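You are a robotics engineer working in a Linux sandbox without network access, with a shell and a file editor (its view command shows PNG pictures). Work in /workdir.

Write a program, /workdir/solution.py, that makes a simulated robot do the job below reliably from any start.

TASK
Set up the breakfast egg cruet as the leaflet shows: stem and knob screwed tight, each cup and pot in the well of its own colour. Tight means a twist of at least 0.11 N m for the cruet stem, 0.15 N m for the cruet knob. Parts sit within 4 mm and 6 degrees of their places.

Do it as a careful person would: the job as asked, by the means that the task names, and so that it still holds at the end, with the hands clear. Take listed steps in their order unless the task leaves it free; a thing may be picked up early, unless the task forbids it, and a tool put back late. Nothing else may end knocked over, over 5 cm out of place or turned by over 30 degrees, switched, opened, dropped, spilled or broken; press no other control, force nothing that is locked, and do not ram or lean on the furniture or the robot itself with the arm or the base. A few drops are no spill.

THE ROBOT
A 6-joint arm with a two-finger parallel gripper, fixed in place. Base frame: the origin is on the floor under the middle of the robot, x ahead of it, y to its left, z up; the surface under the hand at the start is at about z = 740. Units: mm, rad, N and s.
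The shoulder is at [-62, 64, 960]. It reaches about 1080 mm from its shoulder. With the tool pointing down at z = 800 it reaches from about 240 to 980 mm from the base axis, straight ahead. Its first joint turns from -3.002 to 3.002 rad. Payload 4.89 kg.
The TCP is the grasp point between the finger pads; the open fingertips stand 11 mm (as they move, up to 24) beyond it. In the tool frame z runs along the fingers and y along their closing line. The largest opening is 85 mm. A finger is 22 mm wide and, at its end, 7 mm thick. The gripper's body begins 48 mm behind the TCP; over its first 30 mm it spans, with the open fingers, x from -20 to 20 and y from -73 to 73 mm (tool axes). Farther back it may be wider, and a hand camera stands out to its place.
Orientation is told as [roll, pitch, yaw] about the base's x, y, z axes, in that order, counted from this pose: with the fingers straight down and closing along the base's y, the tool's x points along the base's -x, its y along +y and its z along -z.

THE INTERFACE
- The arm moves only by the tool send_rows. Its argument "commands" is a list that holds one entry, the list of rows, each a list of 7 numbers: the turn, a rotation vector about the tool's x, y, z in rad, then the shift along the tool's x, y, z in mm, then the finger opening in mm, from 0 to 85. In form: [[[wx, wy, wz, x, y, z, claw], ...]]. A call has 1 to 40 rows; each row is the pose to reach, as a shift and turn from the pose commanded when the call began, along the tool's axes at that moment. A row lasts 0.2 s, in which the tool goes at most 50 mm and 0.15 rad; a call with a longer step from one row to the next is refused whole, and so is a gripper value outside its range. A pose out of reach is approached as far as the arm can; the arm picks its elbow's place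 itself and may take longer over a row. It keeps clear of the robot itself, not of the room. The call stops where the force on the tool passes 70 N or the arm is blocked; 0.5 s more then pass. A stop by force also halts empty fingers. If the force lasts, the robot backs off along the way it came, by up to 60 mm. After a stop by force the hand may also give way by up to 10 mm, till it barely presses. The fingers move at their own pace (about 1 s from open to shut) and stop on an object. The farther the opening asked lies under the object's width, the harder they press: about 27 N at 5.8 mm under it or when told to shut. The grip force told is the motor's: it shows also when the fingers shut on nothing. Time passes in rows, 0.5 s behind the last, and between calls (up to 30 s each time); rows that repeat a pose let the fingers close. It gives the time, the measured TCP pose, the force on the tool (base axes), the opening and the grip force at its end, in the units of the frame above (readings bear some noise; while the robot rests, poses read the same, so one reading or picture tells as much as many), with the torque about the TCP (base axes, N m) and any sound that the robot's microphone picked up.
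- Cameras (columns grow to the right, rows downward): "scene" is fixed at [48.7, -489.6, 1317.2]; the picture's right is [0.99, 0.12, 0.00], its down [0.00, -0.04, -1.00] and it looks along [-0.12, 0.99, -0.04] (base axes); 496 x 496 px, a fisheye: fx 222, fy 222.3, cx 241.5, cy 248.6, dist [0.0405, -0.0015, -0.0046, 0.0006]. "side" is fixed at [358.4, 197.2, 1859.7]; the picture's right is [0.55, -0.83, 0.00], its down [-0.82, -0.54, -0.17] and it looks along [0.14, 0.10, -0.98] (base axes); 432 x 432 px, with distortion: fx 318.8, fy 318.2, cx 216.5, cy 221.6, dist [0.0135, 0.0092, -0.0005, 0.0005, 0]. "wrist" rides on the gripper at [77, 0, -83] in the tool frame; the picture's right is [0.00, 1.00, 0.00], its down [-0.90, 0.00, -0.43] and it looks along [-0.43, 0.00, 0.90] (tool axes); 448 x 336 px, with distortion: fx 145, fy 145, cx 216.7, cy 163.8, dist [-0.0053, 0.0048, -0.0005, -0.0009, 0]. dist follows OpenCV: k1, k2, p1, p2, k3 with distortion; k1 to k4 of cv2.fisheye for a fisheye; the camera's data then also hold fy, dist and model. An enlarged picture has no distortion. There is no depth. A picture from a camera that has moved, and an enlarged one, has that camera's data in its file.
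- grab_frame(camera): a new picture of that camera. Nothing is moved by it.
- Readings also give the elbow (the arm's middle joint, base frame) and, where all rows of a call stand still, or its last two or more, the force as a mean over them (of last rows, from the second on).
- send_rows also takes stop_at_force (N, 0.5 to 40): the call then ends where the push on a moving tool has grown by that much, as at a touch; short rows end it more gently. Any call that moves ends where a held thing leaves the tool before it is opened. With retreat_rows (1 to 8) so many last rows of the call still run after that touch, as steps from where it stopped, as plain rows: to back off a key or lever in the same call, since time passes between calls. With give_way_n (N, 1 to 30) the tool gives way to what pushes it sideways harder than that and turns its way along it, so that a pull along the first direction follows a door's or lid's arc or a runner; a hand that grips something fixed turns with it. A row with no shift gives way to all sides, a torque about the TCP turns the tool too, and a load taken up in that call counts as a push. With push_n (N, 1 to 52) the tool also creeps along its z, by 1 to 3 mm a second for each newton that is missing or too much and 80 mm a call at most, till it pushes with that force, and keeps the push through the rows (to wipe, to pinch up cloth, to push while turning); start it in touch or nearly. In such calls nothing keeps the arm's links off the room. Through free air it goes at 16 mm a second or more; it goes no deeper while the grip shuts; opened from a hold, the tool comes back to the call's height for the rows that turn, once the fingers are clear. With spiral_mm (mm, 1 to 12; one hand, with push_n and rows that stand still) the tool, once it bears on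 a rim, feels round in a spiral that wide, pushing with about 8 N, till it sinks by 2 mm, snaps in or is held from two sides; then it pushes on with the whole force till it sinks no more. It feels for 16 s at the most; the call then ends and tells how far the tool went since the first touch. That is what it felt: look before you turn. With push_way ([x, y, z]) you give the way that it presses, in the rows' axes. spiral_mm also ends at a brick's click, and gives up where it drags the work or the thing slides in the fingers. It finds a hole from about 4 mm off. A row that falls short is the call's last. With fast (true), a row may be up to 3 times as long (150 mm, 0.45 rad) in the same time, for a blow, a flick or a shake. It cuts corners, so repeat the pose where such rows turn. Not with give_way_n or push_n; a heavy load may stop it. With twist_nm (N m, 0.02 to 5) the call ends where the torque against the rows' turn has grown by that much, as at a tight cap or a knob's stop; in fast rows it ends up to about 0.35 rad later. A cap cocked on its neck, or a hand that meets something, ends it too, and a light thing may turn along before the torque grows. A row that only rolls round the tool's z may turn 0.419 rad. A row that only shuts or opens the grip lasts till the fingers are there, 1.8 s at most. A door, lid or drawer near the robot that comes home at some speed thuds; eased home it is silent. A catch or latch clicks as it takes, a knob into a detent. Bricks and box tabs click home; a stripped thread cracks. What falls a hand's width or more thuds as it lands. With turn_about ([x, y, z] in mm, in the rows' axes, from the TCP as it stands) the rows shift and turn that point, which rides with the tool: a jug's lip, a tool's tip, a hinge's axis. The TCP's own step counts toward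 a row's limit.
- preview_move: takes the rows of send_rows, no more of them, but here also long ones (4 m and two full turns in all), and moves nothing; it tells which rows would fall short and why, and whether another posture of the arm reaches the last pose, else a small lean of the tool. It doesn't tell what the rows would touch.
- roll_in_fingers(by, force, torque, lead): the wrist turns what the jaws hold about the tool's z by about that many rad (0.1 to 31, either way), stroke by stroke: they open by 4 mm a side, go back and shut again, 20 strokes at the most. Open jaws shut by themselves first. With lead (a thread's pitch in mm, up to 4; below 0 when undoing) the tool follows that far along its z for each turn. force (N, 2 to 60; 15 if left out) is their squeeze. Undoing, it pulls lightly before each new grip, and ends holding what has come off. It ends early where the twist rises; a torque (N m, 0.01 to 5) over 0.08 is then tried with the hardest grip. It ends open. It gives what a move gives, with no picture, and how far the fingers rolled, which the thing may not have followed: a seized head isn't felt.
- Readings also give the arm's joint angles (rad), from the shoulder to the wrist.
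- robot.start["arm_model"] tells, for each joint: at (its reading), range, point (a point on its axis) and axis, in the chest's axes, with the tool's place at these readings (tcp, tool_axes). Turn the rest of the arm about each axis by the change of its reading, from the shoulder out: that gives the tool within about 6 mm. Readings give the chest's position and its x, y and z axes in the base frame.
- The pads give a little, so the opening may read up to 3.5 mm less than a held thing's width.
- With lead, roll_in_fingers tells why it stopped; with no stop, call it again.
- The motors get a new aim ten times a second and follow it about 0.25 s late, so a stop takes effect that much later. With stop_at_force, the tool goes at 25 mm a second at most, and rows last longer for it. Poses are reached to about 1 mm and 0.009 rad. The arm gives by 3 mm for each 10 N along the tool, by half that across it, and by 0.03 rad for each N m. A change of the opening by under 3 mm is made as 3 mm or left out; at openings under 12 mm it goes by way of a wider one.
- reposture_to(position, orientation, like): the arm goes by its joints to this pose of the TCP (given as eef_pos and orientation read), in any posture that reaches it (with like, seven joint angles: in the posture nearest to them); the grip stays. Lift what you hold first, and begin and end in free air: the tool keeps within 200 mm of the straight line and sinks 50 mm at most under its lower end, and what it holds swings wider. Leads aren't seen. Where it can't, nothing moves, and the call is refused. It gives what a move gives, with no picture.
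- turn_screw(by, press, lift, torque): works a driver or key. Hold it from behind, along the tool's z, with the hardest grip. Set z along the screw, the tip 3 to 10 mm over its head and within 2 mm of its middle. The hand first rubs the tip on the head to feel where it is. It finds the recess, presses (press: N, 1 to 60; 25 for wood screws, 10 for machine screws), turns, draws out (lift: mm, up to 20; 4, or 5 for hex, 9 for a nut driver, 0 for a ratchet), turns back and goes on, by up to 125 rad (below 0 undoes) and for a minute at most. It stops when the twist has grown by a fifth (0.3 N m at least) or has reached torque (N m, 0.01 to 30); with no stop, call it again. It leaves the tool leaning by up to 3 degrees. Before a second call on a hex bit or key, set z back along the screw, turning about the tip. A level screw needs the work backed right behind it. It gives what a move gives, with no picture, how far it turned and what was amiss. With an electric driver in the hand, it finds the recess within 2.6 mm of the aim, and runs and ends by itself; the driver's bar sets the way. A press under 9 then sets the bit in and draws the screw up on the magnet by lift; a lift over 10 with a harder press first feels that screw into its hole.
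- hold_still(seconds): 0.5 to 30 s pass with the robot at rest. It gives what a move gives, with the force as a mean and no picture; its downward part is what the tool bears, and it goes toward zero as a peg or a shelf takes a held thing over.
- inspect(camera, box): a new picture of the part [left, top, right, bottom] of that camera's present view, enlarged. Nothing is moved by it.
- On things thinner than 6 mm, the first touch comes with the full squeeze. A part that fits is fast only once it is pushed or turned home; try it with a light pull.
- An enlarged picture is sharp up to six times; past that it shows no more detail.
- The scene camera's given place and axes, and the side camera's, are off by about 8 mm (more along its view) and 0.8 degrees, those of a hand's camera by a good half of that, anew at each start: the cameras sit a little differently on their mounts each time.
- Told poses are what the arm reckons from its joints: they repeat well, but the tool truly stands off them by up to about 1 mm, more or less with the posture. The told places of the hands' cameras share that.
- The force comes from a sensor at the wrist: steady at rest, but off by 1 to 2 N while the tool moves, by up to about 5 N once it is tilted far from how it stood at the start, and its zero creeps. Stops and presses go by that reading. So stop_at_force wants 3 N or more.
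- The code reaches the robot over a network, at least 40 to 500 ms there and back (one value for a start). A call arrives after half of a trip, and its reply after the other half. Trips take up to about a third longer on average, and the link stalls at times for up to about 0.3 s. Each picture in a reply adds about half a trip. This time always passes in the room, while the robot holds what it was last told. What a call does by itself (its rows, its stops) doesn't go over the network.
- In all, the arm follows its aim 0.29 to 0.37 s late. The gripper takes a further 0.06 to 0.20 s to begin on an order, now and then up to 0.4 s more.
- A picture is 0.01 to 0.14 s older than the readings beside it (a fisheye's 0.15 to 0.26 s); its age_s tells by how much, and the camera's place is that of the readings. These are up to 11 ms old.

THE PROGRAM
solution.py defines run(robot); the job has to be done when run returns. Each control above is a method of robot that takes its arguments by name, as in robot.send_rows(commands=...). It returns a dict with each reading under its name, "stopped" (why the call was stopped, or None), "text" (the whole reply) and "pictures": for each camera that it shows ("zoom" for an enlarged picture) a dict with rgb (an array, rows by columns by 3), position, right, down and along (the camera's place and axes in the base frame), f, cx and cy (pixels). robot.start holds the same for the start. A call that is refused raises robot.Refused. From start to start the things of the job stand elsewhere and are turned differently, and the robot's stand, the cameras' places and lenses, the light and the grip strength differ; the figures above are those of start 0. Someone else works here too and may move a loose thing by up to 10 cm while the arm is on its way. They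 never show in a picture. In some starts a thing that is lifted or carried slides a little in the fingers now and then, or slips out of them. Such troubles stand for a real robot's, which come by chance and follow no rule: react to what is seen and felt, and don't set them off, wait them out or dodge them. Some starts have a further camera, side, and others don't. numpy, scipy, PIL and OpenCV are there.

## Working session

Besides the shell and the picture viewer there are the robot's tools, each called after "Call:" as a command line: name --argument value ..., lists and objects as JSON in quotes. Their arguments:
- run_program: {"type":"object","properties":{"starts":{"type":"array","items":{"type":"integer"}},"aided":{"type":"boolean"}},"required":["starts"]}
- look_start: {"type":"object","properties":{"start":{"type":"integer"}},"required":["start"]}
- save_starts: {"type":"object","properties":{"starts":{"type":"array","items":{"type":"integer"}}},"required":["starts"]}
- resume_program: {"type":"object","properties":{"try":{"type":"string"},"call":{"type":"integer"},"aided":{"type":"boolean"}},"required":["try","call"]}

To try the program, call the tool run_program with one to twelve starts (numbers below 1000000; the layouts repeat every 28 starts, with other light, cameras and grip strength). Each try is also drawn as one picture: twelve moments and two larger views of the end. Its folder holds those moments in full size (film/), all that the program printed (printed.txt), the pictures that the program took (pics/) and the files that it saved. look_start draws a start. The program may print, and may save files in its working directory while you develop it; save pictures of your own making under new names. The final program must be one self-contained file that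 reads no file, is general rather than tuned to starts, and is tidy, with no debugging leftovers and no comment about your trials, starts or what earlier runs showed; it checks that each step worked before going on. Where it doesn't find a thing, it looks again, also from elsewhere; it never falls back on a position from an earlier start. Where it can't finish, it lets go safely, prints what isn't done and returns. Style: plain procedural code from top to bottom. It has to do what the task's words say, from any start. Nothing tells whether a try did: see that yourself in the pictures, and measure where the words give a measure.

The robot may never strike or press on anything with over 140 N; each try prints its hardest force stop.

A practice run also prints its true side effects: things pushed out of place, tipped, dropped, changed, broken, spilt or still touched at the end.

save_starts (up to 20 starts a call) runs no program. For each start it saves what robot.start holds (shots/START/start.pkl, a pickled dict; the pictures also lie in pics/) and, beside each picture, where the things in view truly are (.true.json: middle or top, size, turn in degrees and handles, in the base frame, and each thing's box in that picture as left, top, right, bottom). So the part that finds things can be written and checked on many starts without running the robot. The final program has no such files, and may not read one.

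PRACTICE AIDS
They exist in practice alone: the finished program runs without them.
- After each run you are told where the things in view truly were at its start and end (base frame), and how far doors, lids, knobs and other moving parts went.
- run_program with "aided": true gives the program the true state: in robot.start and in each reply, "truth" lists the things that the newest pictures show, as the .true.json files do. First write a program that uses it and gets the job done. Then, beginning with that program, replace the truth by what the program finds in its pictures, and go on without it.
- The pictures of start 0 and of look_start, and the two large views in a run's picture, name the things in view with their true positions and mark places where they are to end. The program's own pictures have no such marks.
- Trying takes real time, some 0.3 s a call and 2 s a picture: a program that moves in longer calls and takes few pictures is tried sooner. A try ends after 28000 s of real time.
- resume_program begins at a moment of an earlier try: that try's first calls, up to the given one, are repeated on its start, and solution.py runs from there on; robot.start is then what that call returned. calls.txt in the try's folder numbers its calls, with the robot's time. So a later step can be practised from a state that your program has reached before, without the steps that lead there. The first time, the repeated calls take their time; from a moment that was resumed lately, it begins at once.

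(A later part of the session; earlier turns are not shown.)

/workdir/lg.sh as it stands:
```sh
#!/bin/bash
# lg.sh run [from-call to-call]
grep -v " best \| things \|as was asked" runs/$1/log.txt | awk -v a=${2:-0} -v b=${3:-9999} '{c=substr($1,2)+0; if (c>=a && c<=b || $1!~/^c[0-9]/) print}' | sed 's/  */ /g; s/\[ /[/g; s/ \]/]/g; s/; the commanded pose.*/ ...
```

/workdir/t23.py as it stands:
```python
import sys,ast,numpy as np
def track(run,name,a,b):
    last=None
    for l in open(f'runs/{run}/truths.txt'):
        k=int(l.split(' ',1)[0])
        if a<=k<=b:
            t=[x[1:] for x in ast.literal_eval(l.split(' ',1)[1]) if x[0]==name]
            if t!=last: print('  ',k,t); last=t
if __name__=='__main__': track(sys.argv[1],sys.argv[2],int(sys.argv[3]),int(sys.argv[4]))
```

```bash
cd /workdir && cat src/d_scene.py; cat devtail.py
```

```text
# ---------------------------------------------------------------- finding things

def rate(views, kind, places, turns, blur, best_of):
    """For each turn and place: the mean match of the thing's outline in the views that show it best."""
    best = np.zeros((best_of + 1, len(turns), len(places)), np.float32)
    for view in views:
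        edges = edge_map(view, blur)
        for k, axes in enumerate(turns):
            scores, shares = match(view, edges, kind, places, axes)
            best[0, k] = scores * np.minimum(1, shares / 0.7)
        best.sort(axis=0)
    return best[1:].mean(0)


def busy(views, places, within):
    """The places that have a clear edge nearby in most of the views that show them."""
    votes, count = np.zeros(len(places)), np.zeros(len(places))
    for view in views:
        edges = edge_map(view, 1.0)
        gaps = cv2.distanceTransform((np.hypot(edges[..., 0], edges[..., 1]) < 0.8).astype(np.uint8), cv2.DIST_L2, 3)
        shown = shows(view, places)
        count += shown
        votes += shown & (sample(gaps, project(view, places)) * ((places - view.eye) @ view.axes[:, 2]) < within * view.f)
    return places[votes > 0.7 * count] if (votes > 0.7 * count).any() else places


def yaws(start, stop, step):
    return [turn(angle * UP) for angle in np.arange(start, stop, step)]


def search(views, kind, places, turns, blur=1.0, best_of=1):
    """The thing at the best of these places and turns."""
    scores = rate(views, kind, places, turns, blur, best_of)
    k, i = np.unravel_index(scores.argmax(), scores.shape)
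    thing = thing_at(kind, places[i], turns[k])
    thing.score = scores[k, i]
    return thing


def halved(view):
    return Record(**{**vars(view), "rgb": cv2.pyrDown(view.rgb), "free": cv2.pyrDown(view.free),
                     "f": view.f / 2, "centre": view.centre / 2})


def find_board(views, kind, places, turns, best_of):
    """A large thing that stands on the table: searched roughly, then finely, then fitted."""
    thing = search([halved(view) for view in views], kind, busy(views, places, 40 if kind != "rack" else 20), turns, 1.3, best_of)
    yaw = bearing(thing.axes[:, 0])
    thing = search(views, kind, grid(thing.place, 16, 2), yaws(yaw - 0.08, yaw + 0.09, 0.016), 1.2, best_of)
    return refine(views, thing, [4, 4, 0, 0, 0, 0.03])


def calibrate(views, base):
    """The hand camera's true mounting, from the painted wells as they show in views from many poses."""
    outline = outline_of("wells", None, 4.0)
    seen = []
    for view in views:
        sight = unit(view.eye - base.place)
        places = np.vstack([grid(base.place + depth * sight, 26, 2) for depth in range(-30, 31, 5)])
        wells = search([view], "wells", places, [base.axes], 2.0)
        for spread in ([4, 4, 4, 0, 0, 0.02], [2, 2, 4, 0.02, 0.02, 0.02]):
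            wells = refine([view], wells, spread)
        points = wells.place + outline[:, :3] @ wells.axes.T
        uv, normals = flatten(view, points, outline[:, 3:] @ wells.axes.T)
        offsets, weights = nearest_edges(view, uv, normals, 2.0)
        seen.append((view, uv + offsets[:, None] * normals, normals, weights * shows(view, points)))

    def misfit(x):
        points = base.place + [x[6], x[7], 0] + outline[:, :3] @ (turn(x[8] * UP) @ base.axes).T
        misses = [((project(mount(view, x[:6]), points) - edges) * normals).sum(1) * weights
                  for view, edges, normals, weights in seen]
        return np.concatenate(misses + [x[:3] / 8, x[3:6] / 0.016])

    x = np.zeros(9)
    for width in (5.0, 0.5):
        x = least_squares(misfit, x, loss="cauchy", f_scale=width, x_scale=[1, 1, 1, .01, .01, .01, 1, 1, .01]).x
    fitted = thing_at("base", base.place + [x[6], x[7], 0], turn(x[8] * UP) @ base.axes)
    return x[:6], fitted, np.median(np.abs(misfit(x)))


def colour_at(view, points):
    """Brightness against the whole picture, then red and blue against green."""
    red, green, blue = np.log(np.median(sample(view.rgb, project(view, points)), axis=0) + 8.0)
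    tint = np.array([red - green, blue - green])
    brightness = (red + green + blue) / 3 - np.log(np.median(view.rgb[::4, ::4]) + 8.0)
    return np.r_[0.4 * brightness, tint / np.hypot(0.8, np.linalg.norm(tint))]


def colour_of(views, part):
    """The part's colour in the views that show most of its side."""
    radii, heights = np.array(PROFILES[part.kind][1:-1], float).T
    low, high, share = SKINS[part.kind]
    levels = np.linspace(low, high, 6)[:, None, None]
    out = heading(np.linspace(0, 2 * np.pi, 24, endpoint=False))
    skin = (np.interp(levels, heights, radii) * share * out + levels * UP).reshape(-1, 3)
    colours = []
    for view in sorted(views, key=lambda view: abs(unit(view.eye - part.place) @ part.axes[:, 2])):
        facing = np.cos(bearing(skin) - bearing((view.eye - part.place) @ part.axes)) > 0.5
        points = part.place + skin[facing] @ part.axes.T
        if shows(view, points).mean() > 0.6:
            colours.append(colour_at(view, points[shows(view, points)]))
    return np.median(colours[:5], axis=0) if colours else np.full(3, 9.0)


def candidates(views, kind, places, count):
    """The most likely things of a kind that stand at these places, fitted and with their colours."""
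    scores, found = rate(views, kind, places, [LEVEL], 1.0, min(3, len(views)))[0], []
    while len(found) < count and len(places) and scores.max() > 0.1:
        thing = refine(views, thing_at(kind, places[scores.argmax()]), [3, 3, 0, 0, 0, 0])
        thing.score, thing.tint = (thing.score + scores.max()) / 2, colour_of(views, thing)
        found.append(thing)
        scores[span(places, places[scores.argmax()]) < 20] = -1
    return found


def likeness(candidate, part):
    """A candidate's score, less what its colour differs from the part's; steel mirrors its surroundings."""
    slack = 0.4 if part.colour == "steel" else 0.15
    return candidate.score - 0.8 * max(0.0, np.linalg.norm(candidate.tint - COLOURS[part.colour]) - slack)


def identify(job, views, places):
    """Finds the parts that stand at these places, the clearest first."""
    places = busy(views, places[room_at(places, others(job)) > 5], 25)
    offers = []
    for kind in sorted({part.kind for part in job.parts if part.lost}):
        wanted = [part for part in job.parts if part.kind == kind]
        offers += [(likeness(found, part), found, part)
                   for found in candidates(views, kind, places, len(wanted) + 6) for part in wanted]
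    for merit, found, part in sorted(offers, key=lambda offer: -offer[0]):
        if merit > 0.35 and part.lost and room_at(found.place, others(job)) > max(PROFILES[part.kind])[0] - 4:
            part.place, part.axes, part.lost = found.place, found.axes, False


def fit_freely(job, views, part, guess):
    """A guess at the part's pose, fitted in all its freedoms and rated."""
    found = guess
    for reach in (6.0, 3.0):
        found = refine(views, found, [3, 3, 3, 0.1, 0.1, 0.1], others(job, part), reach=reach)
    found.tint = colour_of(views, found)
    shown = np.mean([shows(view, np.array([found.place, middle_of(found)])) for view in views])
    taken = any(np.linalg.norm(middle_of(other) - middle_of(found)) < 18 for other in others(job, part) if other in job.parts)
    found.score = likeness(found, part) * min(1.0, shown + 0.3) * (not taken)
    return found


def guess_poses(views, kind, places, tilt):
    """The likeliest poses of a part that rests at one of the places with this tilt."""
    places = places + foot_height(kind, tilt) * UP
    step = 7 / max(PROFILES[kind][-1][1] * np.sin(tilt), 1.0)
    turns = [spin @ turn([0, tilt, 0]) @ turn(np.pi / 2 * UP) for spin in yaws(0, 2 * np.pi, step)]
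    rolls = yaws(0, 2 * np.pi, np.pi / 2) if kind == "spoon" else [LEVEL]
    scores = rate([halved(view) for view in views], kind, places, turns, 1.0, len(views))
    best, guesses = scores.max(0), []
    for _ in range(6):
        i = best.argmax()
        nearby = np.vstack([grid(places[i] + rise * UP, 4, 2) for rise in (-6, 0, 6)])
        spins = [spin @ turns[scores[:, i].argmax()] @ roll for spin in yaws(-step / 2, step / 2 + 0.01, step / 4) for roll in rolls]
        guesses.append(search(views, kind, nearby, spins, 1.3, len(views)))
        best[span(places, places[i]) < 12] = -1
    return guesses


def mask(views, board):
    """Takes a board, and what lies behind it, out of the views."""
    for view in views:
        rows = outline_of(board.kind, (view.eye - board.place) @ board.axes, 10.0)
        blank(view, board.place + rows[:, :3] @ board.axes.T)


def table_places(centre, radius, step):
    """Places on the table round a centre, as far as the arm can get to them."""
    places = grid(np.r_[centre[:2], TABLE], radius, step)
    return places[np.abs(span(places, SHOULDER) - 730) < 420]


def station(job, azimuth, radius, lean):
    """Two pictures of the table from high above."""
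    travel(job, within_reach(np.r_[(radius * heading(azimuth))[:2], 1150, azimuth, lean]))
    return [look(job, box) for box in ((0, 0, 250, 188), (198, 0, 448, 188))]


def overview(job, twist=0.0):
    """Pictures of the whole table; a twist takes them from other places."""
    stations = ((-0.55, 480, 0.15), (-0.55, 760, 0.2), (-0.2, 760, 0.2), (0.2, 760, 0.2), (0.55, 760, 0.2),
                (0.55, 480, 0.15), (0, 480, 0.25))
    azimuth = bearing(job.base.place) + twist
    return [view for side, radius, lean in stations for view in station(job, azimuth + side, radius - 150 * abs(twist), lean)]


def find_base(job):
    """Finds the base, calibrates the hand camera on it and reads the colours of its wells."""
    start = bearing(job.pose[:3])
    for side in (0, -0.7, 0.7, 0, -1.4, 1.4):
        wide = station(job, np.clip(start + side, -1.5, 1.5), 480, 0.25)
        places = table_places(np.zeros(3), 950, 9)
        base = find_board(wide, "base", places[np.abs(bearing(places) - job.pose[3]) < 1.1], yaws(0, np.pi, 0.08), 1)
        if base.score < 0.5:
            continue
        job.things, views = [base], []
        for twist, height, left in ((0, 1000, 0), (0, 1040, 200), (1.6, 1000, 0), (1.6, 860, 0), (0, 860, 0),
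                                    (-1.6, 860, 0), (-1.6, 1000, 0), (0, 1040, -200)):
            yaw = bearing(base.place) + twist
            travel(job, within_reach(np.r_[(base.place + turn(yaw * UP) @ [40, left, 0])[:2], height, yaw, 0]))
            views.append(look(job, (92 - 0.35 * left, 0, 342 - 0.35 * left, 188)))
        travel(job, within_reach(np.r_[job.pose[:2], 1150, job.pose[3:]]))
        correction, base, misfit = calibrate(views + [view for view in wide if shows(view, base.place)], base)
        base = refine([mount(view, correction) for view in views], base, [3, 3, 0, 0, 0, 0.03])
        note("base", base, misfit, correction)
        if misfit < 0.4 and base.score > 0.7:
            job.correction, job.base, job.things = correction, base, [base]
            mount(job.lens, correction)
            for kind, wells in (("cup", CUP_WELLS), ("pot", POT_WELLS)):
                seen = [colour_at(views[0], circle(on(base, *well, WELL_FLOOR), 8, 3)[:, :3]) for well in wells]
                orders = permutations(colour for other, colour in PARTS if other == kind)
                order = min(orders, key=lambda order: np.square(np.subtract(seen, [COLOURS[c] for c in order])).sum())
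                job.wells.update(zip(order, wells))
            return
    raise Stuck("the cruet base was not found")


def find_furniture(job, views):
    """Adds the leaflet, the spoon rack and the egg tray to the known things; False if one of them is unclear."""
    job.things, azimuth, places = [job.base], bearing(job.base.place), table_places(job.base.place, 620, 10)
    for kind, turns in (("leaflet", yaws(azimuth - 0.8, azimuth + 0.8, 0.05)), ("rack", yaws(0, np.pi, 0.1)),
                        ("tray", yaws(0, np.pi / 2, 0.13))):
        board = find_board(views, kind, places[room_at(places, job.things) > 20], turns, 3)
        note("board", board)
        if board.score < 0.4:
            return False
        job.things.append(board)
        if kind != "tray":
            mask(views, board)
    job.leaflet, job.rack = job.things[1:3]
    if job.rack.axes[:, 1] @ (job.rack.place - SHOULDER) < 0:
        job.rack.axes = turn(np.pi * UP) @ job.rack.axes
    return True


def rack_spoon(job, spoon):
    """Takes a spoon to hang in its own hole of the rack."""
    spoon.place, spoon.axes, spoon.stand = on(job.rack, *spoon.home), upright(spoon.axes), job.rack
    spoon.lost, spoon.fallen, spoon.grip = False, False, "spoon"


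def survey(job):
    """Finds everything on the table; a part that stays unseen is looked for again when its turn comes."""
    find_base(job)
    views = []
    for twist in (0.0, 0.2, -0.2):
        views += overview(job, twist)
        if find_furniture(job, views):
            break
    else:
        raise Stuck("the leaflet, the spoon rack or the egg tray was not found")
    job.things += job.parts
    for part in job.parts:
        part.place = job.base.place
    for spoon, hole in zip(job.parts[-4:], RACK_HOLES):
        spoon.home, spoon.axes = (*hole, 14), job.rack.axes
        rack_spoon(job, spoon)
    identify(job, views, table_places(job.base.place, 750, 3))
    job.footprints = np.float32([thing.place[:2] for thing in job.things])


# ================================================================ development wrapper
import pickle as _pickle, time as _time, traceback as _tb, os as _os
np.set_printoptions(suppress=True, linewidth=250, precision=2)
_S = Record(calls=0, t=0.0, truth={}, log=None, k=0, job=None, t0=_time.time())


def _fmt(a):
    if isinstance(a, Record) and hasattr(a, "kind"):
        return "<%s %s yaw %.1f s %.2f>" % (a.kind, np.round(a.place, 1), np.degrees(bearing(a.axes[:, 0])), a.score)
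    if isinstance(a, (float, np.floating)):
        return "%.2f" % a
    return str(a)[:160]


def _true_near(thing):
    word = {"holes": "ring"}.get(thing.kind, thing.kind)
    T = [t for t in _S.now if t["name"].endswith(word)]
    if not T or word not in PROFILES and word != "base":
        return ""
    half = {"base": 15, "spoon": 58, "cup": 23, "ring": 10, "egg": 27.7}.get(word) or max(h for r, h in PROFILES[word]) / 2
    mid = on(thing, 0, 0, half)
    t = min(T, key=lambda t: np.linalg.norm(mid - t["centre"]))
    return "| true-seen %s tilt %s yaw %s" % (np.round(t["centre"] - mid, 1), t.get("tilt"), t.get("yaw"))


def note(*args, **kw):
    try:
        _note(*args, **kw)
    except Exception:
        print("NOTE FAILED", _tb.format_exc()[-300:], file=_S.log, flush=True)


def _note(*args, view=None, thing=None):
    extra = ""
    if view is not None:
        _S.k += 1
        v = dict(vars(view)); v["rgb"] = cv2.imencode(".png", view.rgb)[1]; v["free"] = cv2.imencode(".png", view.free)[1]
        job = _S.job
        _pickle.dump((_S.k, [_fmt(a) for a in args[:2]], v, {k: getattr(thing, k) for k in ("kind", "place", "axes", "score")},
                      [{k: getattr(t, k) for k in ("kind", "place", "axes", "lost")} for t in others(job)], job.pose, job.gap, _S.now), _S.views)
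        _S.views.flush()
        extra = "#%d %s" % (_S.k, _true_near(thing))
    print("c%d t%.0f" % (_S.calls, _S.t), *map(_fmt, args), extra, file=_S.log, flush=True)


class _Proxy:
    def __init__(self, robot):
        self._robot, self.start, self.Refused = robot, robot.start, robot.Refused

    def __getattr__(self, name):
        def call(**kw):
            reply = getattr(self._robot, name)(**kw)
            _S.calls += 1
            _S.t = reply.get("time_s", _S.t)
            _S.now = reply.get("truth") or []
            if isinstance(_S.now, dict):
                _S.now = _S.now.get("things", [])
            text = reply.get("text", "")
            odd = [l for l in text.split("\n") if any(w in l for w in ("sound", "heard", "out of reach", "slip", "thud", "crack", "blocked")) or "stopped" in l and not any(w in l for w in ("torque", "as was asked"))]
            if odd:
                note("!!", name, *odd)
            print(_S.calls, name, {k: (v if k != "commands" else (len(v[0]), np.round(v[0][-1], 2).tolist())) for k, v in kw.items()},
                  "->", text.replace("\n", " | ")[:900], file=_S.full, flush=True)
            if _S.now:
                print(_S.calls, [(t["name"], t["centre"], t.get("tilt"), t.get("yaw")) for t in _S.now], file=_S.truths, flush=True)
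            return reply
        return call


_run, _read = run, read


def read(job, reply):
    _S.job = job
    _read(job, reply)


def run(robot):
    _S.log, _S.full, _S.truths, _S.views, _S.now = open("log.txt", "w"), open("full.txt", "w"), open("truths.txt", "w"), open("views.pkl", "wb"), []
    try:
        _run(_Proxy(robot))
    except Exception:
        print(_tb.format_exc(), file=_S.log, flush=True)
        print(_tb.format_exc()[-300:])
    note("end; real seconds", _time.time() - _S.t0, "cpu", _time.process_time())
```

```bash
cd /workdir && sed -n '84,90p' runs/022_start69/full.txt | cut -c1-700; python3 t23.py 022_start69 "cruet stem" 82 90; ls runs/022_start69 runs/022_start69/film; sed -n '112,118p' runs/022_start60/full.txt | cut -c1-620
```

```text
84 send_rows {'commands': (2, [0.0, 0.0, 0.0, 0.0, 0.0, 0.0, 0.0])} -> time_s: 169.0 | eef_pos: [596.6, -473.9, 827.7] | orientation: [0.0, 0.0, -0.916] | wrist_force: [0.0, -0.1, 0.6] | mean force: [-0.26, -0.26, 0.66] | ft_torque: [0.02, 0.0, 0.01] | finger_gap: 21.6 | gripper_force: 42.1 | joint angles: [-0.911, 0.703, 0.0, 1.445, 2.15, 1.571, 0.003] | elbow: [234.1, -213.0, 1283.9] | joints allow a turn about the tool's z of: [2.967, -2.967] | chest position: [-0.1, 0.0, 960.0] | chest axes: [[1.0, 0.0, 0.0], [0.0, 1.0, 0.0], [0.0, 0.0, 1.0]]
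85 inspect {'camera': 'wrist', 'box': [97, 147, 330, 322]} -> 1.90 times; it has an f, cx and cy of its own
86 send_rows {'commands': (6, [0.0, 0.0, -0.0, 0.05, -0.19, -24.81, 0.0]), 'stop_at_force': 12.0} -> time_s: 171.1 | eef_pos: [596.5, -473.5, 852.8] | orientation: [0.0, 0.0, -0.916] | wrist_force: [-0.2, 0.0, -0.7] | ft_torque: [-0.01, -0.03, -0.03] | finger_gap: 21.6 | gripper_force: 42.1 | joint angles: [-0.911, 0.672, 0.0, 1.429, 2.101, 1.571, 0.003] | elbow: [228.1, -204.9, 1292.9] | joints allow a turn about the tool's z of: [2.967, -2.967] | chest position: [-0.1, 0.0, 960.0] | chest axes: [[1.0, 0.0, 0.0], [0.0, 1.0, 0.0], [0.0, 0.0, 1.0]]
87 send_rows {'commands': (20, [-0.0, -0.0, -2.0, 230.73, 154.76, -60.08, 0.0])} -> time_s: 176.0 | eef_pos: [579.3, -196.3, 912.7] | orientation: [-0.002, -0.002, 1.079] | wrist_force: [0.1, -0.7, -0.5] | ft_torque: [0.08, 0.01, -0.01] | finger_gap: 21.6 | gripper_force: 42.0 | joint angles: [-0.606, 0.264, 0.0, 1.89, 2.155, 1.569, -1.684] | elbow: [154.7, -57.0, 1369.9] | joints allow a turn about the tool's z of: [4.712, -1.222] | chest position: [-0.2, 0.0, 960.0] | chest axes: [[1.0, 0.0001, 0.0001], [-0.0001, 1.0, 0.0], [-0.0001, 0.0, 1.0]]
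88 send_rows {'commands': (16, [-0.0, 0.0, -1.41, -93.76, 141.02, 24.99, 0.0])} -> time_s: 179.9 | eef_pos: [499.3, -47.0, 886.7] | orientation: [0.005, 0.002, 2.485] | wrist_force: [-0.8, -1.6, 0.4] | mean force: [-0.1, -0.69, 0.14] | ft_torque: [0.08, -0.04, 0.03] | finger_gap: 5.6 | gripper_force: 28.8 | joint angles: [-0.41, 0.056, 0.0, 2.224, 2.281, 1.576, -2.897] | elbow: [85.1, -3.0, 1384.0] | joints allow a turn about the tool's z of: [5.934, -0.175] | chest position: [-0.1, 0.0, 960.0] | chest axes: [[1.0, 0.0, 0.0], [0.0, 1.0, 0.0], [0.0, 0.0, 1.0]] | stopped in row 16: the held thing left the tool; the commanded pose is now the measured one
89 send_rows {'commands': (2, [0.0, 0.0, 0.0, 0.0, 0.0, 0.0, 0.0])} -> time_s: 181.1 | eef_pos: [499.3, -47.0, 886.7] | orientation: [0.005, 0.002, 2.485] | wrist_force: [-0.1, -1.0, 0.6] | mean force: [-0.52, -1.0, 0.61] | ft_torque: [0.12, 0.0, 0.01] | finger_gap: 5.6 | gripper_force: 39.9 | joint angles: [-0.412, 0.056, 0.0, 2.225, 2.281, 1.576, -2.897] | elbow: [85.1, -3.0, 1384.0] | joints allow a turn about the tool's z of: [5.934, -0.175] | chest position: [-0.1, 0.0, 960.0] | chest axes: [[1.0, 0.0, 0.0], [0.0, 1.0, 0.0], [0.0, 0.0, 1.0]]
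   82 []
runs/022_start69:
calls.txt
film
film.png
full.txt
log.txt
pics
printed.txt
solution.py
truths.txt
views.pkl

runs/022_start69/film:
00_0s.png
01_17s.png
02_29s.png
03_44s.png
04_59s.png
05_102s.png
06_110s.png
07_122s.png
08_136s.png
09_152s.png
10_171s.png
11_181s.png
112 send_rows {'commands': (20, [-0.0, -0.0, 0.0, -0.03, 0.01, 22.73, 0.0]), 'stop_at_force': 4.0} -> time_s: 221.9 | eef_pos: [503.0, 277.9, 856.4] | orientation: [-0.005, -0.005, -3.012] | wrist_force: [0.5, -0.4, -0.8] | ft_torque: [0.08, 0.05, -0.01] | finger_gap: 21.6 | gripper_force: 37.0 | joint angles: [0.298, 0.288, 0.0, 2.039, 2.321, 1.566, -2.972] | elbow: [172.9, 41.9, 1368.1] | joints allow a turn about the tool's z of: [5.934, 0.0] | chest position: [0.1, 0.1, 960.2] | chest axes: [[1.0, 0.0, 0.0], [0.0, 1.0, 0.0], [0.0, 0.0, 1.0]] | stopped in row 10: the force on the tool changed by as much as was
113 send_rows {'commands': (2, [0.0, 0.0, 0.0, 0.0, 0.0, 0.0, 0.0]), 'push_n': 4, 'spiral_mm': 4} -> time_s: 226.6 | eef_pos: [502.1, 278.7, 850.1] | orientation: [-0.003, -0.004, -3.012] | wrist_force: [-1.4, 2.2, 0.3] | mean force: [-0.27, -0.67, 2.0] | ft_torque: [0.01, -0.07, 0.01] | finger_gap: 21.6 | gripper_force: 36.8 | joint angles: [0.3, 0.298, 0.0, 2.046, 2.34, 1.566, -2.971] | elbow: [177.8, 44.1, 1366.2] | joints allow a turn about the tool's z of: [5.934, 0.0] | the tool went since the first touch: [-0.5, 0.7, 0.0] | chest position: [0.1, 0.2, 960.2] | chest axes: [[1.0, 0.0001, 0.0], [-0.0001, 1.0,
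114 send_rows {'commands': (4, [-0.0, -0.0, 0.0, -0.12, -0.09, -30.0, 0.0])} -> time_s: 228.1 | eef_pos: [502.7, 278.0, 879.5] | orientation: [-0.005, -0.005, -3.012] | wrist_force: [0.2, 0.0, -7.2] | ft_torque: [0.01, 0.01, -0.01] | finger_gap: 21.6 | gripper_force: 36.6 | joint angles: [0.298, 0.248, 0.0, 2.016, 2.258, 1.566, -2.972] | elbow: [157.1, 36.9, 1372.2] | joints allow a turn about the tool's z of: [5.934, 0.0] | chest position: [0.2, 0.1, 960.2] | chest axes: [[1.0, 0.0, -0.0001], [0.0, 1.0, -0.0001], [0.0001, 0.0001, 1.0]]
115 send_rows {'commands': (3, [-0.0, 0.01, 0.0, 0.0, 1.43, -8.03, 0.0])} -> time_s: 229.4 | eef_pos: [502.7, 276.5, 887.5] | orientation: [0.0, 0.005, -3.012] | wrist_force: [0.1, 0.2, -6.8] | mean force: [0.27, -0.07, -6.98] | ft_torque: [-0.01, 0.01, 0.0] | finger_gap: 21.6 | gripper_force: 36.7 | joint angles: [0.298, 0.23, 0.0, 2.016, 2.25, 1.573, -2.972] | elbow: [150.0, 35.0, 1373.9] | joints allow a turn about the tool's z of: [5.934, 0.0] | chest position: [0.2, 0.1, 960.2] | chest axes: [[1.0, 0.0, -0.0001], [0.0, 1.0, -0.0001], [0.0001, 0.0001, 1.0]]
116 inspect {'camera': 'wrist', 'box': [88, 133, 332, 315]} -> 1.83 times; it has an f, cx and cy of its own
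117 inspect {'camera': 'wrist', 'box': [40, 0, 400, 270]} -> 1.23 times; it has an f, cx and cy of its own
118 send_rows {'commands': (20, [-0.0, -0.0, 1.11, -12.72, -26.65, -212.0, 0.0])} -> time_s: 234.7 | eef_pos: [486.3, 301.8, 1099.9] | orientation: [0.0, 0.002, 2.159] | wrist_force: [0.3, -0.9, -6.9] | mean force: [0.52, -0.63, -6.69] | ft_torque: [0.16, 0.02, 0.0] | finger_gap: 21.1 | gripper_force: 36.7 | joint angles: [0.358, 0.035, 0.0, 1.646, 1.681, 1.573, -1.801] | elbow: [71.9, 12.2, 1385.0] | joints allow a turn about the tool's z of: [4.712, -1.222] | chest position: [0.2, 0.2, 960.2] | chest axes: [[1.0, 0.0, -0.0001], [0.0, 1.0, -0.0001], [0.0001, 0.0001, 1.0]]
```

```bash
cd /workdir && grep -c "left the tool" runs/*/log.txt | grep -v ":0"; echo; grep -h "SLID" runs/01[4-9]*/log.txt runs/020*/log.txt | cut -c1-150 | head -70; cat dev_inject.py
```

```text
runs/020_start69/log.txt:2
runs/020_start77/log.txt:2
runs/020_start80/log.txt:1
runs/022_start60/log.txt:1
runs/022_start69/log.txt:1

c75 t151 hold egg 42.00 0.42 [-0. -0.  0.] 0.89 [ 0.  -0.1  1.2] SLID #8 | true-seen [-0.8 -0.3  0.7] tilt 0 yaw -62.0
c56 t118 hold blue cup 49.90 0.35 [ 0. -0.  0.] 0.45 [-0.   0.3  0.9] SLID #3 | true-seen [-0.2  0.4  1.2] tilt 0 yaw -22.0
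c77 t149 hold egg 42.10 0.42 [ 0. -0.  0.] 0.92 [-0.  -0.2  1.5] SLID #8 | true-seen [0.1 1.1 0.7] tilt 1 yaw -168.0
c54 t130 hold blue cup 49.90 0.43 [-0.  -0.1  0. ] 0.62 [-0.   0.3  0.8] SLID #3 | true-seen [-0.4 -0.2  0.7] tilt 0 yaw 14.0
c59 t139 hold blue cup 50.00 0.45 [ 0.  -0.2  0. ] 0.54 [-0.   0.5  1. ] SLID #3 | true-seen [-0.2 -0.7  0.8] tilt 0 yaw 79.0
c57 t142 hold stem 22.00 0.71 [0.  0.2 0. ] 0.73 [-0.   0.2  2.1] SLID #3 
c57 t138 hold stem 22.10 0.64 [-0.   0.2  0. ] 0.78 [-0.   0.2 -1.3] SLID #3 
c82 t194 hold stem 22.10 0.69 [ 0. -0.  0.] 0.71 [ 0.  -0.  -1.2] SLID #6 
c56 t132 hold stem 21.30 0.55 [-0. -0.  0.] 0.77 [-0.  -0.   6.4] SLID #3 
c78 t193 hold stem 22.00 0.36 [-0. -0.  0.] 0.50 [ 0.  -0.  12.4] SLID #8 
c57 t125 hold stem 22.00 0.79 [ 0.  -0.2  0. ] 0.83 [ 0.  -0.2 -1.1] SLID #3 
c137 t373 hold knob 25.20 0.23 [-0.   0.2  0. ] 0.55 [-0.   0.8  1. ] SLID #17 
c155 t396 hold knob 25.20 0.53 [ 0.  -0.1  0. ] 0.56 [ 0.  -0.1  0.4] SLID #21 
c164 t408 hold knob 25.20 0.30 [-0. -0.  0.] 0.59 [-0.  -0.3 -0.6] SLID #23 
c181 t429 hold knob 25.20 0.43 [-0.  -0.1  0. ] 0.56 [ 0.  -0.   0.7] SLID #27 
c208 t463 hold knob 25.20 0.25 [0. 0. 0.] 0.57 [-0.  -0.1 -0.7] SLID #33 
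c217 t475 hold knob 25.20 0.43 [0.  0.2 0. ] 0.54 [-0.   0.3  0.5] SLID #35 
c243 t515 hold knob 25.20 0.36 [-0.  -0.4  0. ] 0.62 [-0.  -0.7 -0.4] SLID #41 
c264 t551 hold knob 25.20 0.18 [ 0. -0.  0.] 0.50 [0.  0.6 1.9] SLID #44 
c304 t779 hold red cup 49.60 0.27 [-0.  0.  0.] 0.42 [-0.   0.1  5.2] SLID #48 | true-seen [-1.   0.8  0.7] tilt 0 yaw 134.0
c351 t862 hold green cup 49.60 0.31 [0.  0.1 0. ] 0.38 [ 0.  -0.3  2.5] SLID #58 | true-seen [ 0.3 -0.1  2.2] tilt 1 yaw 88.0
c1064 t3061 hold black pot 31.60 0.67 [ 0.  -0.2  0. ] 0.69 [ 0.  -0.1 -0.3] SLID #189 | true-seen [-1.   0.3 -0.3] tilt 0 yaw 174.0
c1086 t3098 hold egg 41.20 0.48 [-0.  -0.1  0. ] 0.90 [ 0.  -0.2  1.4] SLID #194 | true-seen [-0.4  0.5  1.4] tilt 0 yaw -138.0
c137 t405 hold knob 25.60 0.60 [-0.  -0.1  0. ] 0.63 [-0.  -0.1  0.2] SLID #17 
c158 t447 hold knob 25.60 0.44 [0.  0.1 0. ] 0.58 [ 0.   0.1 -0.7] SLID #20 
c195 t685 hold red cup 50.00 0.50 [-0.  0.  0.] 0.56 [ 0.  -0.1 -0.9] SLID #24 | true-seen [ 0.5 -0.6 -0.8] tilt 0 yaw 11.0
c239 t774 hold green cup 50.00 0.54 [-0.   0.2  0. ] 0.54 [0.  0.3 0.3] SLID #34 | true-seen [0.1 0.5 0.7] tilt 0 yaw -19.0
c345 t1001 hold black pot 31.20 0.45 [0.  0.2 0. ] 0.69 [-0.   0.2  0.9] SLID #57 | true-seen [-0.9 -0.2  1.7] tilt 90 yaw 119.0
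c443 t1219 hold egg 42.00 0.68 [0.  0.1 0. ] 0.70 [-0.   0.1 -0.8] SLID #78 | true-seen [-1.   0.1 -0.6] tilt 0 yaw 138.0
c848 t2483 hold egg 40.70 0.07 [-0.  -0.1  0. ] 0.45 [ 0.   0.2 -2.3] SLID #184 | true-seen [-0.4 -0.  -2.1] tilt 1 yaw -71.0
c898 t2594 hold egg 42.00 0.88 [0. 0. 0.] 0.92 [ 0.  -0.   0.6] SLID #195 | true-seen [ 0.4 -0.6 -0.3] tilt 0 yaw -101.0
c946 t2723 hold spoon 6.40 0.19 [0.2 0.2 0. ] 0.34 [-0.   1.7 21. ] SLID #203 | true-seen [ 0.6  1.8 16.6] tilt 2 yaw -117.0
c55 t138 hold stem 22.00 0.73 [0.  0.2 0. ] 0.78 [0.  0.2 1.4] SLID #3 
c63 t151 hold stem 22.00 0.78 [0.  0.1 0. ] 0.79 [-0.   0.1  0.8] SLID #5 
c175 t466 hold knob 24.80 0.31 [0.  0.3 0. ] 0.51 [0.  0.7 0.7] SLID #25 
c364 t1048 hold black pot 31.30 0.61 [ 0.  -0.1  0. ] 0.65 [ 0.  -0.1 -0.3] SLID #64 | true-seen [-0.5 -0.4 -0.2] tilt 0 yaw 148.0
c426 t1214 hold egg 40.90 0.04 [-0.  0.  0.] 0.49 [-0.  -0.2 -2.3] SLID #78 | true-seen [-0.2 -1.2 -2.1] tilt 1 yaw 24.0
c454 t1279 hold egg 41.90 0.53 [ 0. -0.  0.] 0.83 [-0.   0.1  0.9] SLID #84 | true-seen [-0.1 -0.9  1.1] tilt 0 yaw 144.0
c503 t1388 hold egg 41.20 0.44 [-0.  0.  0.] 0.47 [-0.  -0.1  2.6] SLID #92 | true-seen [-0.4 -0.7  2.1] tilt 0 yaw -138.0
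c525 t1434 hold egg 40.90 0.64 [-0.  -0.1  0. ] 0.89 [ 0.  -0.2  0.9] SLID #97 | true-seen [-0.4 -0.6  1.1] tilt 0 yaw 74.0
c138 t388 hold knob 25.20 0.13 [0. 0. 0.] 0.57 [ 0.  -0.2  4.1] SLID #17 
c495 t1228 hold spoon 5.20 0.73 [-0.2  1.3  0. ] 0.75 [-0.6  1.4  2.9] SLID #98 | true-seen [-0.6  0.3  1. ] tilt 0 yaw 137.0
c150 t437 hold knob 25.50 0.27 [ 0.  -0.3  0. ] 0.81 [ 0.  -0.4 -0.9] SLID #20 
c254 t666 hold knob 26.00 0.41 [-0.   0.6  0. ] 0.63 [0.  0.8 0.6] SLID #40 
c292 t901 hold red cup 50.10 0.46 [-0.  -0.1  0. ] 0.54 [-0.  -0.3 -0.9] SLID #44 | true-seen [ 1.3 -0.1 -0.7] tilt 0 yaw 109.0
c345 t1006 hold green cup 50.10 0.57 [ 0.  -0.1  0. ] 0.60 [0.  0.2 0.4] SLID #54 | true-seen [ 0.7 -1.1  0.3] tilt 0 yaw -36.0
c376 t1070 hold blue cup 50.10 0.61 [-0.   0.5  0. ] 0.68 [-0.   0.5 -0.4] SLID #59 | true-seen [-0.4  0.2 -0.1] tilt 0 yaw -180.0
c531 t1425 hold black pot 31.90 0.63 [-0.  -0.1  0. ] 0.67 [ 0.  -0.1 -0.3] SLID #95 | true-seen [-1.   0.1  0.1] tilt 2 yaw 61.0
c580 t1525 hold egg 38.90 0.42 [-0.  -0.1  0. ] 0.53 [ 0.   0.1 -0.7] SLID #106 | true-seen [-0.8  0.6 -0.3] tilt 2 yaw -81.0
c56 t137 hold stem 22.10 0.72 [-0.   0.2  0. ] 0.82 [-0.   0.3 -1. ] SLID #3 
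c119 t364 hold knob 25.20 0.21 [0. 0. 0.] 0.41 [-0.   0.4 -1.2] SLID #12 
c1167 t3784 hold egg 41.60 0.57 [0. 0. 0.] 0.90 [-0.   0.2  1.2] SLID #198 | true-seen [0.3 0.4 1.4] tilt 0 yaw 149.0
c94 t302 hold ring 24.00 0.58 [0.  0.2 0. ] 0.62 [0.  0.3 0.6] SLID #7 | true-seen [-1.  -0.8  1.1] tilt 0 yaw -142.0
c120 t348 hold knob 25.20 0.48 [ 0.  -0.3  0. ] 0.50 [ 0.  -0.5 -0.5] SLID #12 
c254 t762 hold blue cup 49.60 0.52 [ 0.  -0.3  0. ] 0.57 [-0.  -0.1  0.4] SLID #34 | true-seen [-1.6 -0.7  0.8] tilt 0 yaw 70.0
c301 t850 hold black pot 31.60 0.63 [-0.  -0.1  0. ] 0.74 [-0.   0.   0.5] SLID #44 | true-seen [-1.8 -0.7  0.8] tilt 1 yaw -145.0
c410 t1090 hold egg 42.00 0.70 [0.  0.1 0. ] 0.74 [-0.   0.1 -0.6] SLID #68 | true-seen [ 0.4 -0.7 -0.4] tilt 1 yaw 129.0
c435 t1137 hold egg 42.00 0.86 [-0. -0.  0.] 0.88 [-0.  -0.1  0.5] SLID #73 | true-seen [-0.  -1.3  0.2] tilt 0 yaw -16.0
c57 t133 hold stem 21.30 0.64 [-0.   0.1  0. ] 0.81 [0.  0.1 4.2] SLID #3 
c134 t380 hold knob 25.20 0.49 [-0.  0.  0.] 0.76 [0.  0.2 0.7] SLID #16 
c155 t420 hold knob 25.20 0.33 [0.  0.1 0. ] 0.60 [0.  0.3 0.9] SLID #19 
c377 t1041 hold white pot 31.50 0.70 [-0.  0.  0.] 0.83 [0.  0.2 0.8] SLID #65 | true-seen [-1.  -0.4  1.4] tilt 0 yaw -100.0
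c441 t1192 hold black pot 30.80 0.32 [ 0.  -0.4  0. ] 0.36 [-0.  -0.2 -0.6] SLID #78 | true-seen [-0.9 -0.6  0.6] tilt 92 yaw -44.0
c467 t1247 hold black pot 30.80 0.32 [ 0.  -0.1  0. ] 0.49 [-0.   0.1 -1.6] SLID #83 | true-seen [-0.6  0.1 -0.8] tilt 89 yaw -54.0
c629 t1589 hold egg 40.90 0.63 [0. 0. 0.] 0.91 [-0.   0.2  1. ] SLID #114 | true-seen [-0.8  1.   1.2] tilt 1 yaw -48.0
c679 t1681 hold egg 41.30 0.74 [ 0. -0.  0.] 0.92 [ 0.  -0.2  0.9] SLID #124 | true-seen [-0.6  0.2  0.8] tilt 0 yaw -19.0
c92 t321 hold ring 23.50 0.60 [ 0. -0.  0.] 0.61 [-0.   0.1  0.5] SLID #7 | true-seen [ 0.2 -0.8  0.8] tilt 0 yaw 139.0
c227 t692 hold red cup 49.50 0.51 [-0.   0.1  0. ] 0.65 [-0. -0. -1.] SLID #43 | true-seen [0.3 0.5 0. ] tilt 0 yaw 47.0
c252 t746 hold yellow cup 49.50 0.39 [0.  0.1 0. ] 0.39 [0. 0. 2.] SLID #48 | true-seen [-1.1  0.4 -0.3] tilt 2 yaw 49.0
c274 t791 hold green cup 49.50 0.54 [ 0.  -0.1  0. ] 0.55 [-0.   0.1  0.4] SLID #53 | true-seen [0.8 0.1 0.7] tilt 1 yaw -82.0


# drops made by opening the fingers, to test the recovery
_follow, _plan, _DROPS = follow, {}, 4


def follow(job, poses, **options):
    part = job.held
    if part and job.opening == 0 and abs(job.gap - GRIPS[part.grip][1]) < 3:
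        if not _plan:
            rng = _S.rng = np.random.default_rng(int(abs(job.base.place[0]) * 100))
            for k in rng.permutation(17)[:_DROPS]:
                _plan[k] = rng.choice(["lift", "travel", "lower"], p=[0.2, 0.7, 0.1])
            note("plan", str(_plan))
        k = job.parts.index(part)
        phase = {12.0: "lift", 4.0: "lower", None: "travel"}[options.get("stop_at_force")]
        if _plan.get(k) == phase and (phase != "travel" or len(poses) > 8 and len(poses) != 45):
            _plan[k] = None
            n = int(_S.rng.uniform(0.3 if phase == "lift" else 0.05, 0.95 if phase != "lower" else 0.4) * len(poses))
            if n > 10:
                _follow(job, poses[:n - 10], **options)
            batch = np.array(poses[max(0, n - 10):n + (3 if phase == "travel" else 1)])
            rows = np.c_[Rotation.from_matrix(job.axes.T @ tool_axes(batch)).as_rotvec(), (batch[:, :3] - job.pose[:3]) @ job.axes, np.zeros(len(batch))]
            if phase == "travel":
                rows[-3:, 6] = GRIPS[part.grip][1] + 16.0
            read(job, job.robot.send_rows(commands=[rows.tolist()], **options))
            if phase != "travel":
                set_opening(job, GRIPS[part.grip][1] + 10)
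                _follow(job, line(job.pose, shifted(job.pose, 45 * UP), 10.0))
            read(job, job.robot.hold_still(seconds=1.0))
            set_opening(job, 0)
            note("INJECTED", phase, title(part), part.place, job.gap)
            job.stopped = "the held thing left the tool"
            return False
    return _follow(job, poses, **options)
```

```bash
cd /workdir && grep -h "left the tool" runs/020_start{69,77,80}/log.txt | cut -c1-200; python3 -c "
from PIL import Image
a=Image.open('runs/022_start69/film/11_181s.png'); print(a.size)
b=Image.open('runs/022_start69/film/10_171s.png')
c=Image.new('RGB',(a.width*2,a.height)); c.paste(b,(0,0)); c.paste(a,(a.width,0)); c.save('v/a.png')"
```

```text
c398 t1110 !! send_rows stopped in row 9: the held thing left the tool; the commanded pose is now the measured one 
c507 t1375 !! send_rows heard: thud stopped in row 11: the held thing left the tool; the commanded pose is now the measured one 
c362 t977 !! send_rows stopped in row 5: the held thing left the tool; the commanded pose is now the measured one 
c411 t1097 !! send_rows stopped in row 7: the held thing left the tool; the commanded pose is now the measured one 
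c853 t2807 !! send_rows stopped in row 3: the held thing left the tool; the commanded pose is now the measured one 
(640, 400)
```

View /workdir/v/a.png

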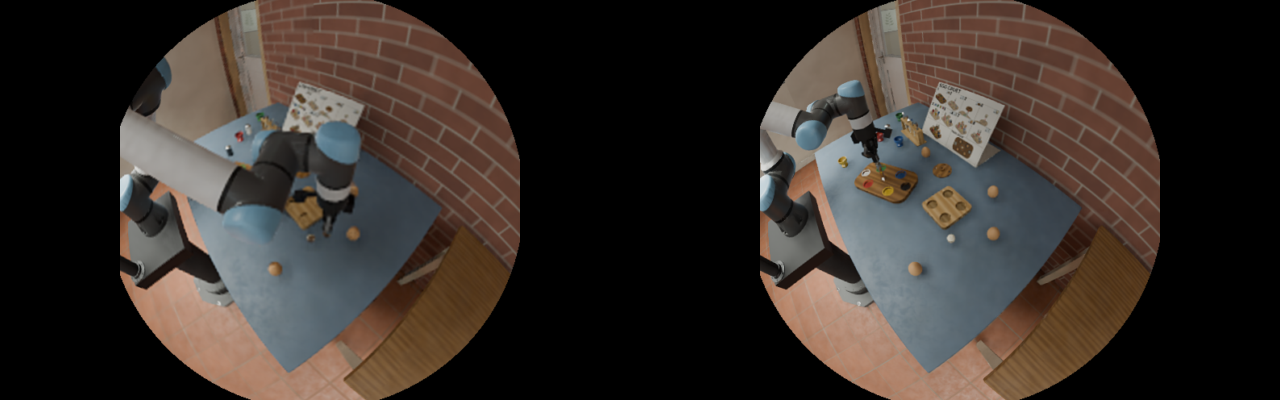

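```bash
cd /workdir && ./lg.sh 020_start69 392 402; echo; ./lg.sh 020_start69 503 510; echo; ./lg.sh 020_start77 356 366; echo;  ./lg.sh 020_start77 405 414; echo; ./lg.sh 020_start80 848 857; echo; ./lg.sh 020_start69 50 75
```

```text
c395 t1105 closed white pot 31.60 [0.02 -0.07 -0.53 0 -0.01] [0 -0.7 -0.1] False 
c396 t1105 taken white pot <pot [695 309 739.5] yaw 0.0 s 0.85> [-0.21 -0.07 0] #63 | [0 0 0.5] tilt 0 yaw -172.0
c398 t1110 !! send_rows stopped in row 9: the held thing left the tool
c399 t1111 LOST white pot 0.00 [601.9 181.3 875.3 0.04 0] 

c504 t1370 closed black pot 31.10 [-0.27 1.2 -0.09 0 0] [0.5 -0.9 0] False 
c505 t1370 taken black pot <pot [523.5 194.6 739.8] yaw 0.0 s 0.72> [0.52 -0.18 0] #90 | [0.5 0.4 0.2] tilt 0 yaw 85.0
c507 t1375 !! send_rows heard: thud stopped in row 11: the held thing left the tool
c508 t1376 LOST black pot 0.00 [557.5 93.4 977.4 -0.06 0] 

c360 t973 closed black pot 31.20 [-0.26 0.18 -0.01 0 0] [0.2 0.7 0.1] False 
c362 t977 !! send_rows stopped in row 5: the held thing left the tool
c363 t979 LOST black pot 0.00 [299 554.1 839.5 -0.12 0.6] 

c408 t1092 closed black pot 31.20 [-0.18 0.58 0.45 0 0] [1 0.4 -0.7] False 
c409 t1092 taken black pot <pot [325.6 588.1 739.6] yaw -69.5 s 0.80> [-0.31 0.16 0] #81 | [0.4 -0.1 0.4] tilt 0 yaw 97.0
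c411 t1097 !! send_rows stopped in row 7: the held thing left the tool
c412 t1099 LOST black pot 0.00 [427 550.6 876.7 0.74 0] 

c850 t2804 closed white pot 31.40 [-0.13 0.12 0.58 0 0] [-0.8 0.9 1.6] False 
c851 t2804 taken white pot <pot [376.7 693.3 739.6] yaw 0.0 s 0.92> [0.08 0.12 0] #161 | [0.3 -0.3 0.4] tilt 0 yaw 46.0
c852 t2806 LOST white pot 20.70 [377.4 693.6 821.5 0.65 0] 
c853 t2807 !! send_rows stopped in row 3: the held thing left the tool

c50 t115 closed stem 21.60 [0.47 0.4 0 0 0] [0 -0.3 0.8] False 
c51 t115 taken stem <stem [596.9 -473.5 739.9] yaw 0.0 s 0.67> [0.07 -0.16 0] #2 
c51 t115 plan {np.int64(11): np.str_('lower'), np.int64(5): np.str_('lower'), np.int64(2): np.str_('travel'), np.int64(3): np.str_('lower')} 
c55 t126 hold stem 21.60 0.83 [0 0.3 0] 0.81 [0 0.4 0.6] #3 
c56 t126 board <base [498.9 -47.2 740] yaw 116.8 s 0.94> [0.13 -0.05 0] #4 | [0.1 0.2 0] tilt 0 yaw -63.0
c60 t135 lowered stem 3.88 [-0.02 -0.16 3.88 0 0] [-0.4 0.2 0.4] 21.60 
c64 t147 turned [3.5 1 5.2] [499 -47 848.8 -3.31 0] None 
c67 t152 pulled True [-1.9 -0.3 0.3] [-1.1 -0.4 0.1 0 0] 
c70 t223 rolled stem [499.1 -46.4 847.7 -2.97 0] [0.1 0.2 -0.4] None 
c71 t258 rolled stem [499.5 -46.5 847.8 -0.43 0.01] [0.5 0.2 0] the twist at the wrist rose to the torque asked for 
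c73 t265 tighten stem [-0.2 0 0.3] 21.30 stopped in row 13: the torque grew by the amount asked
```

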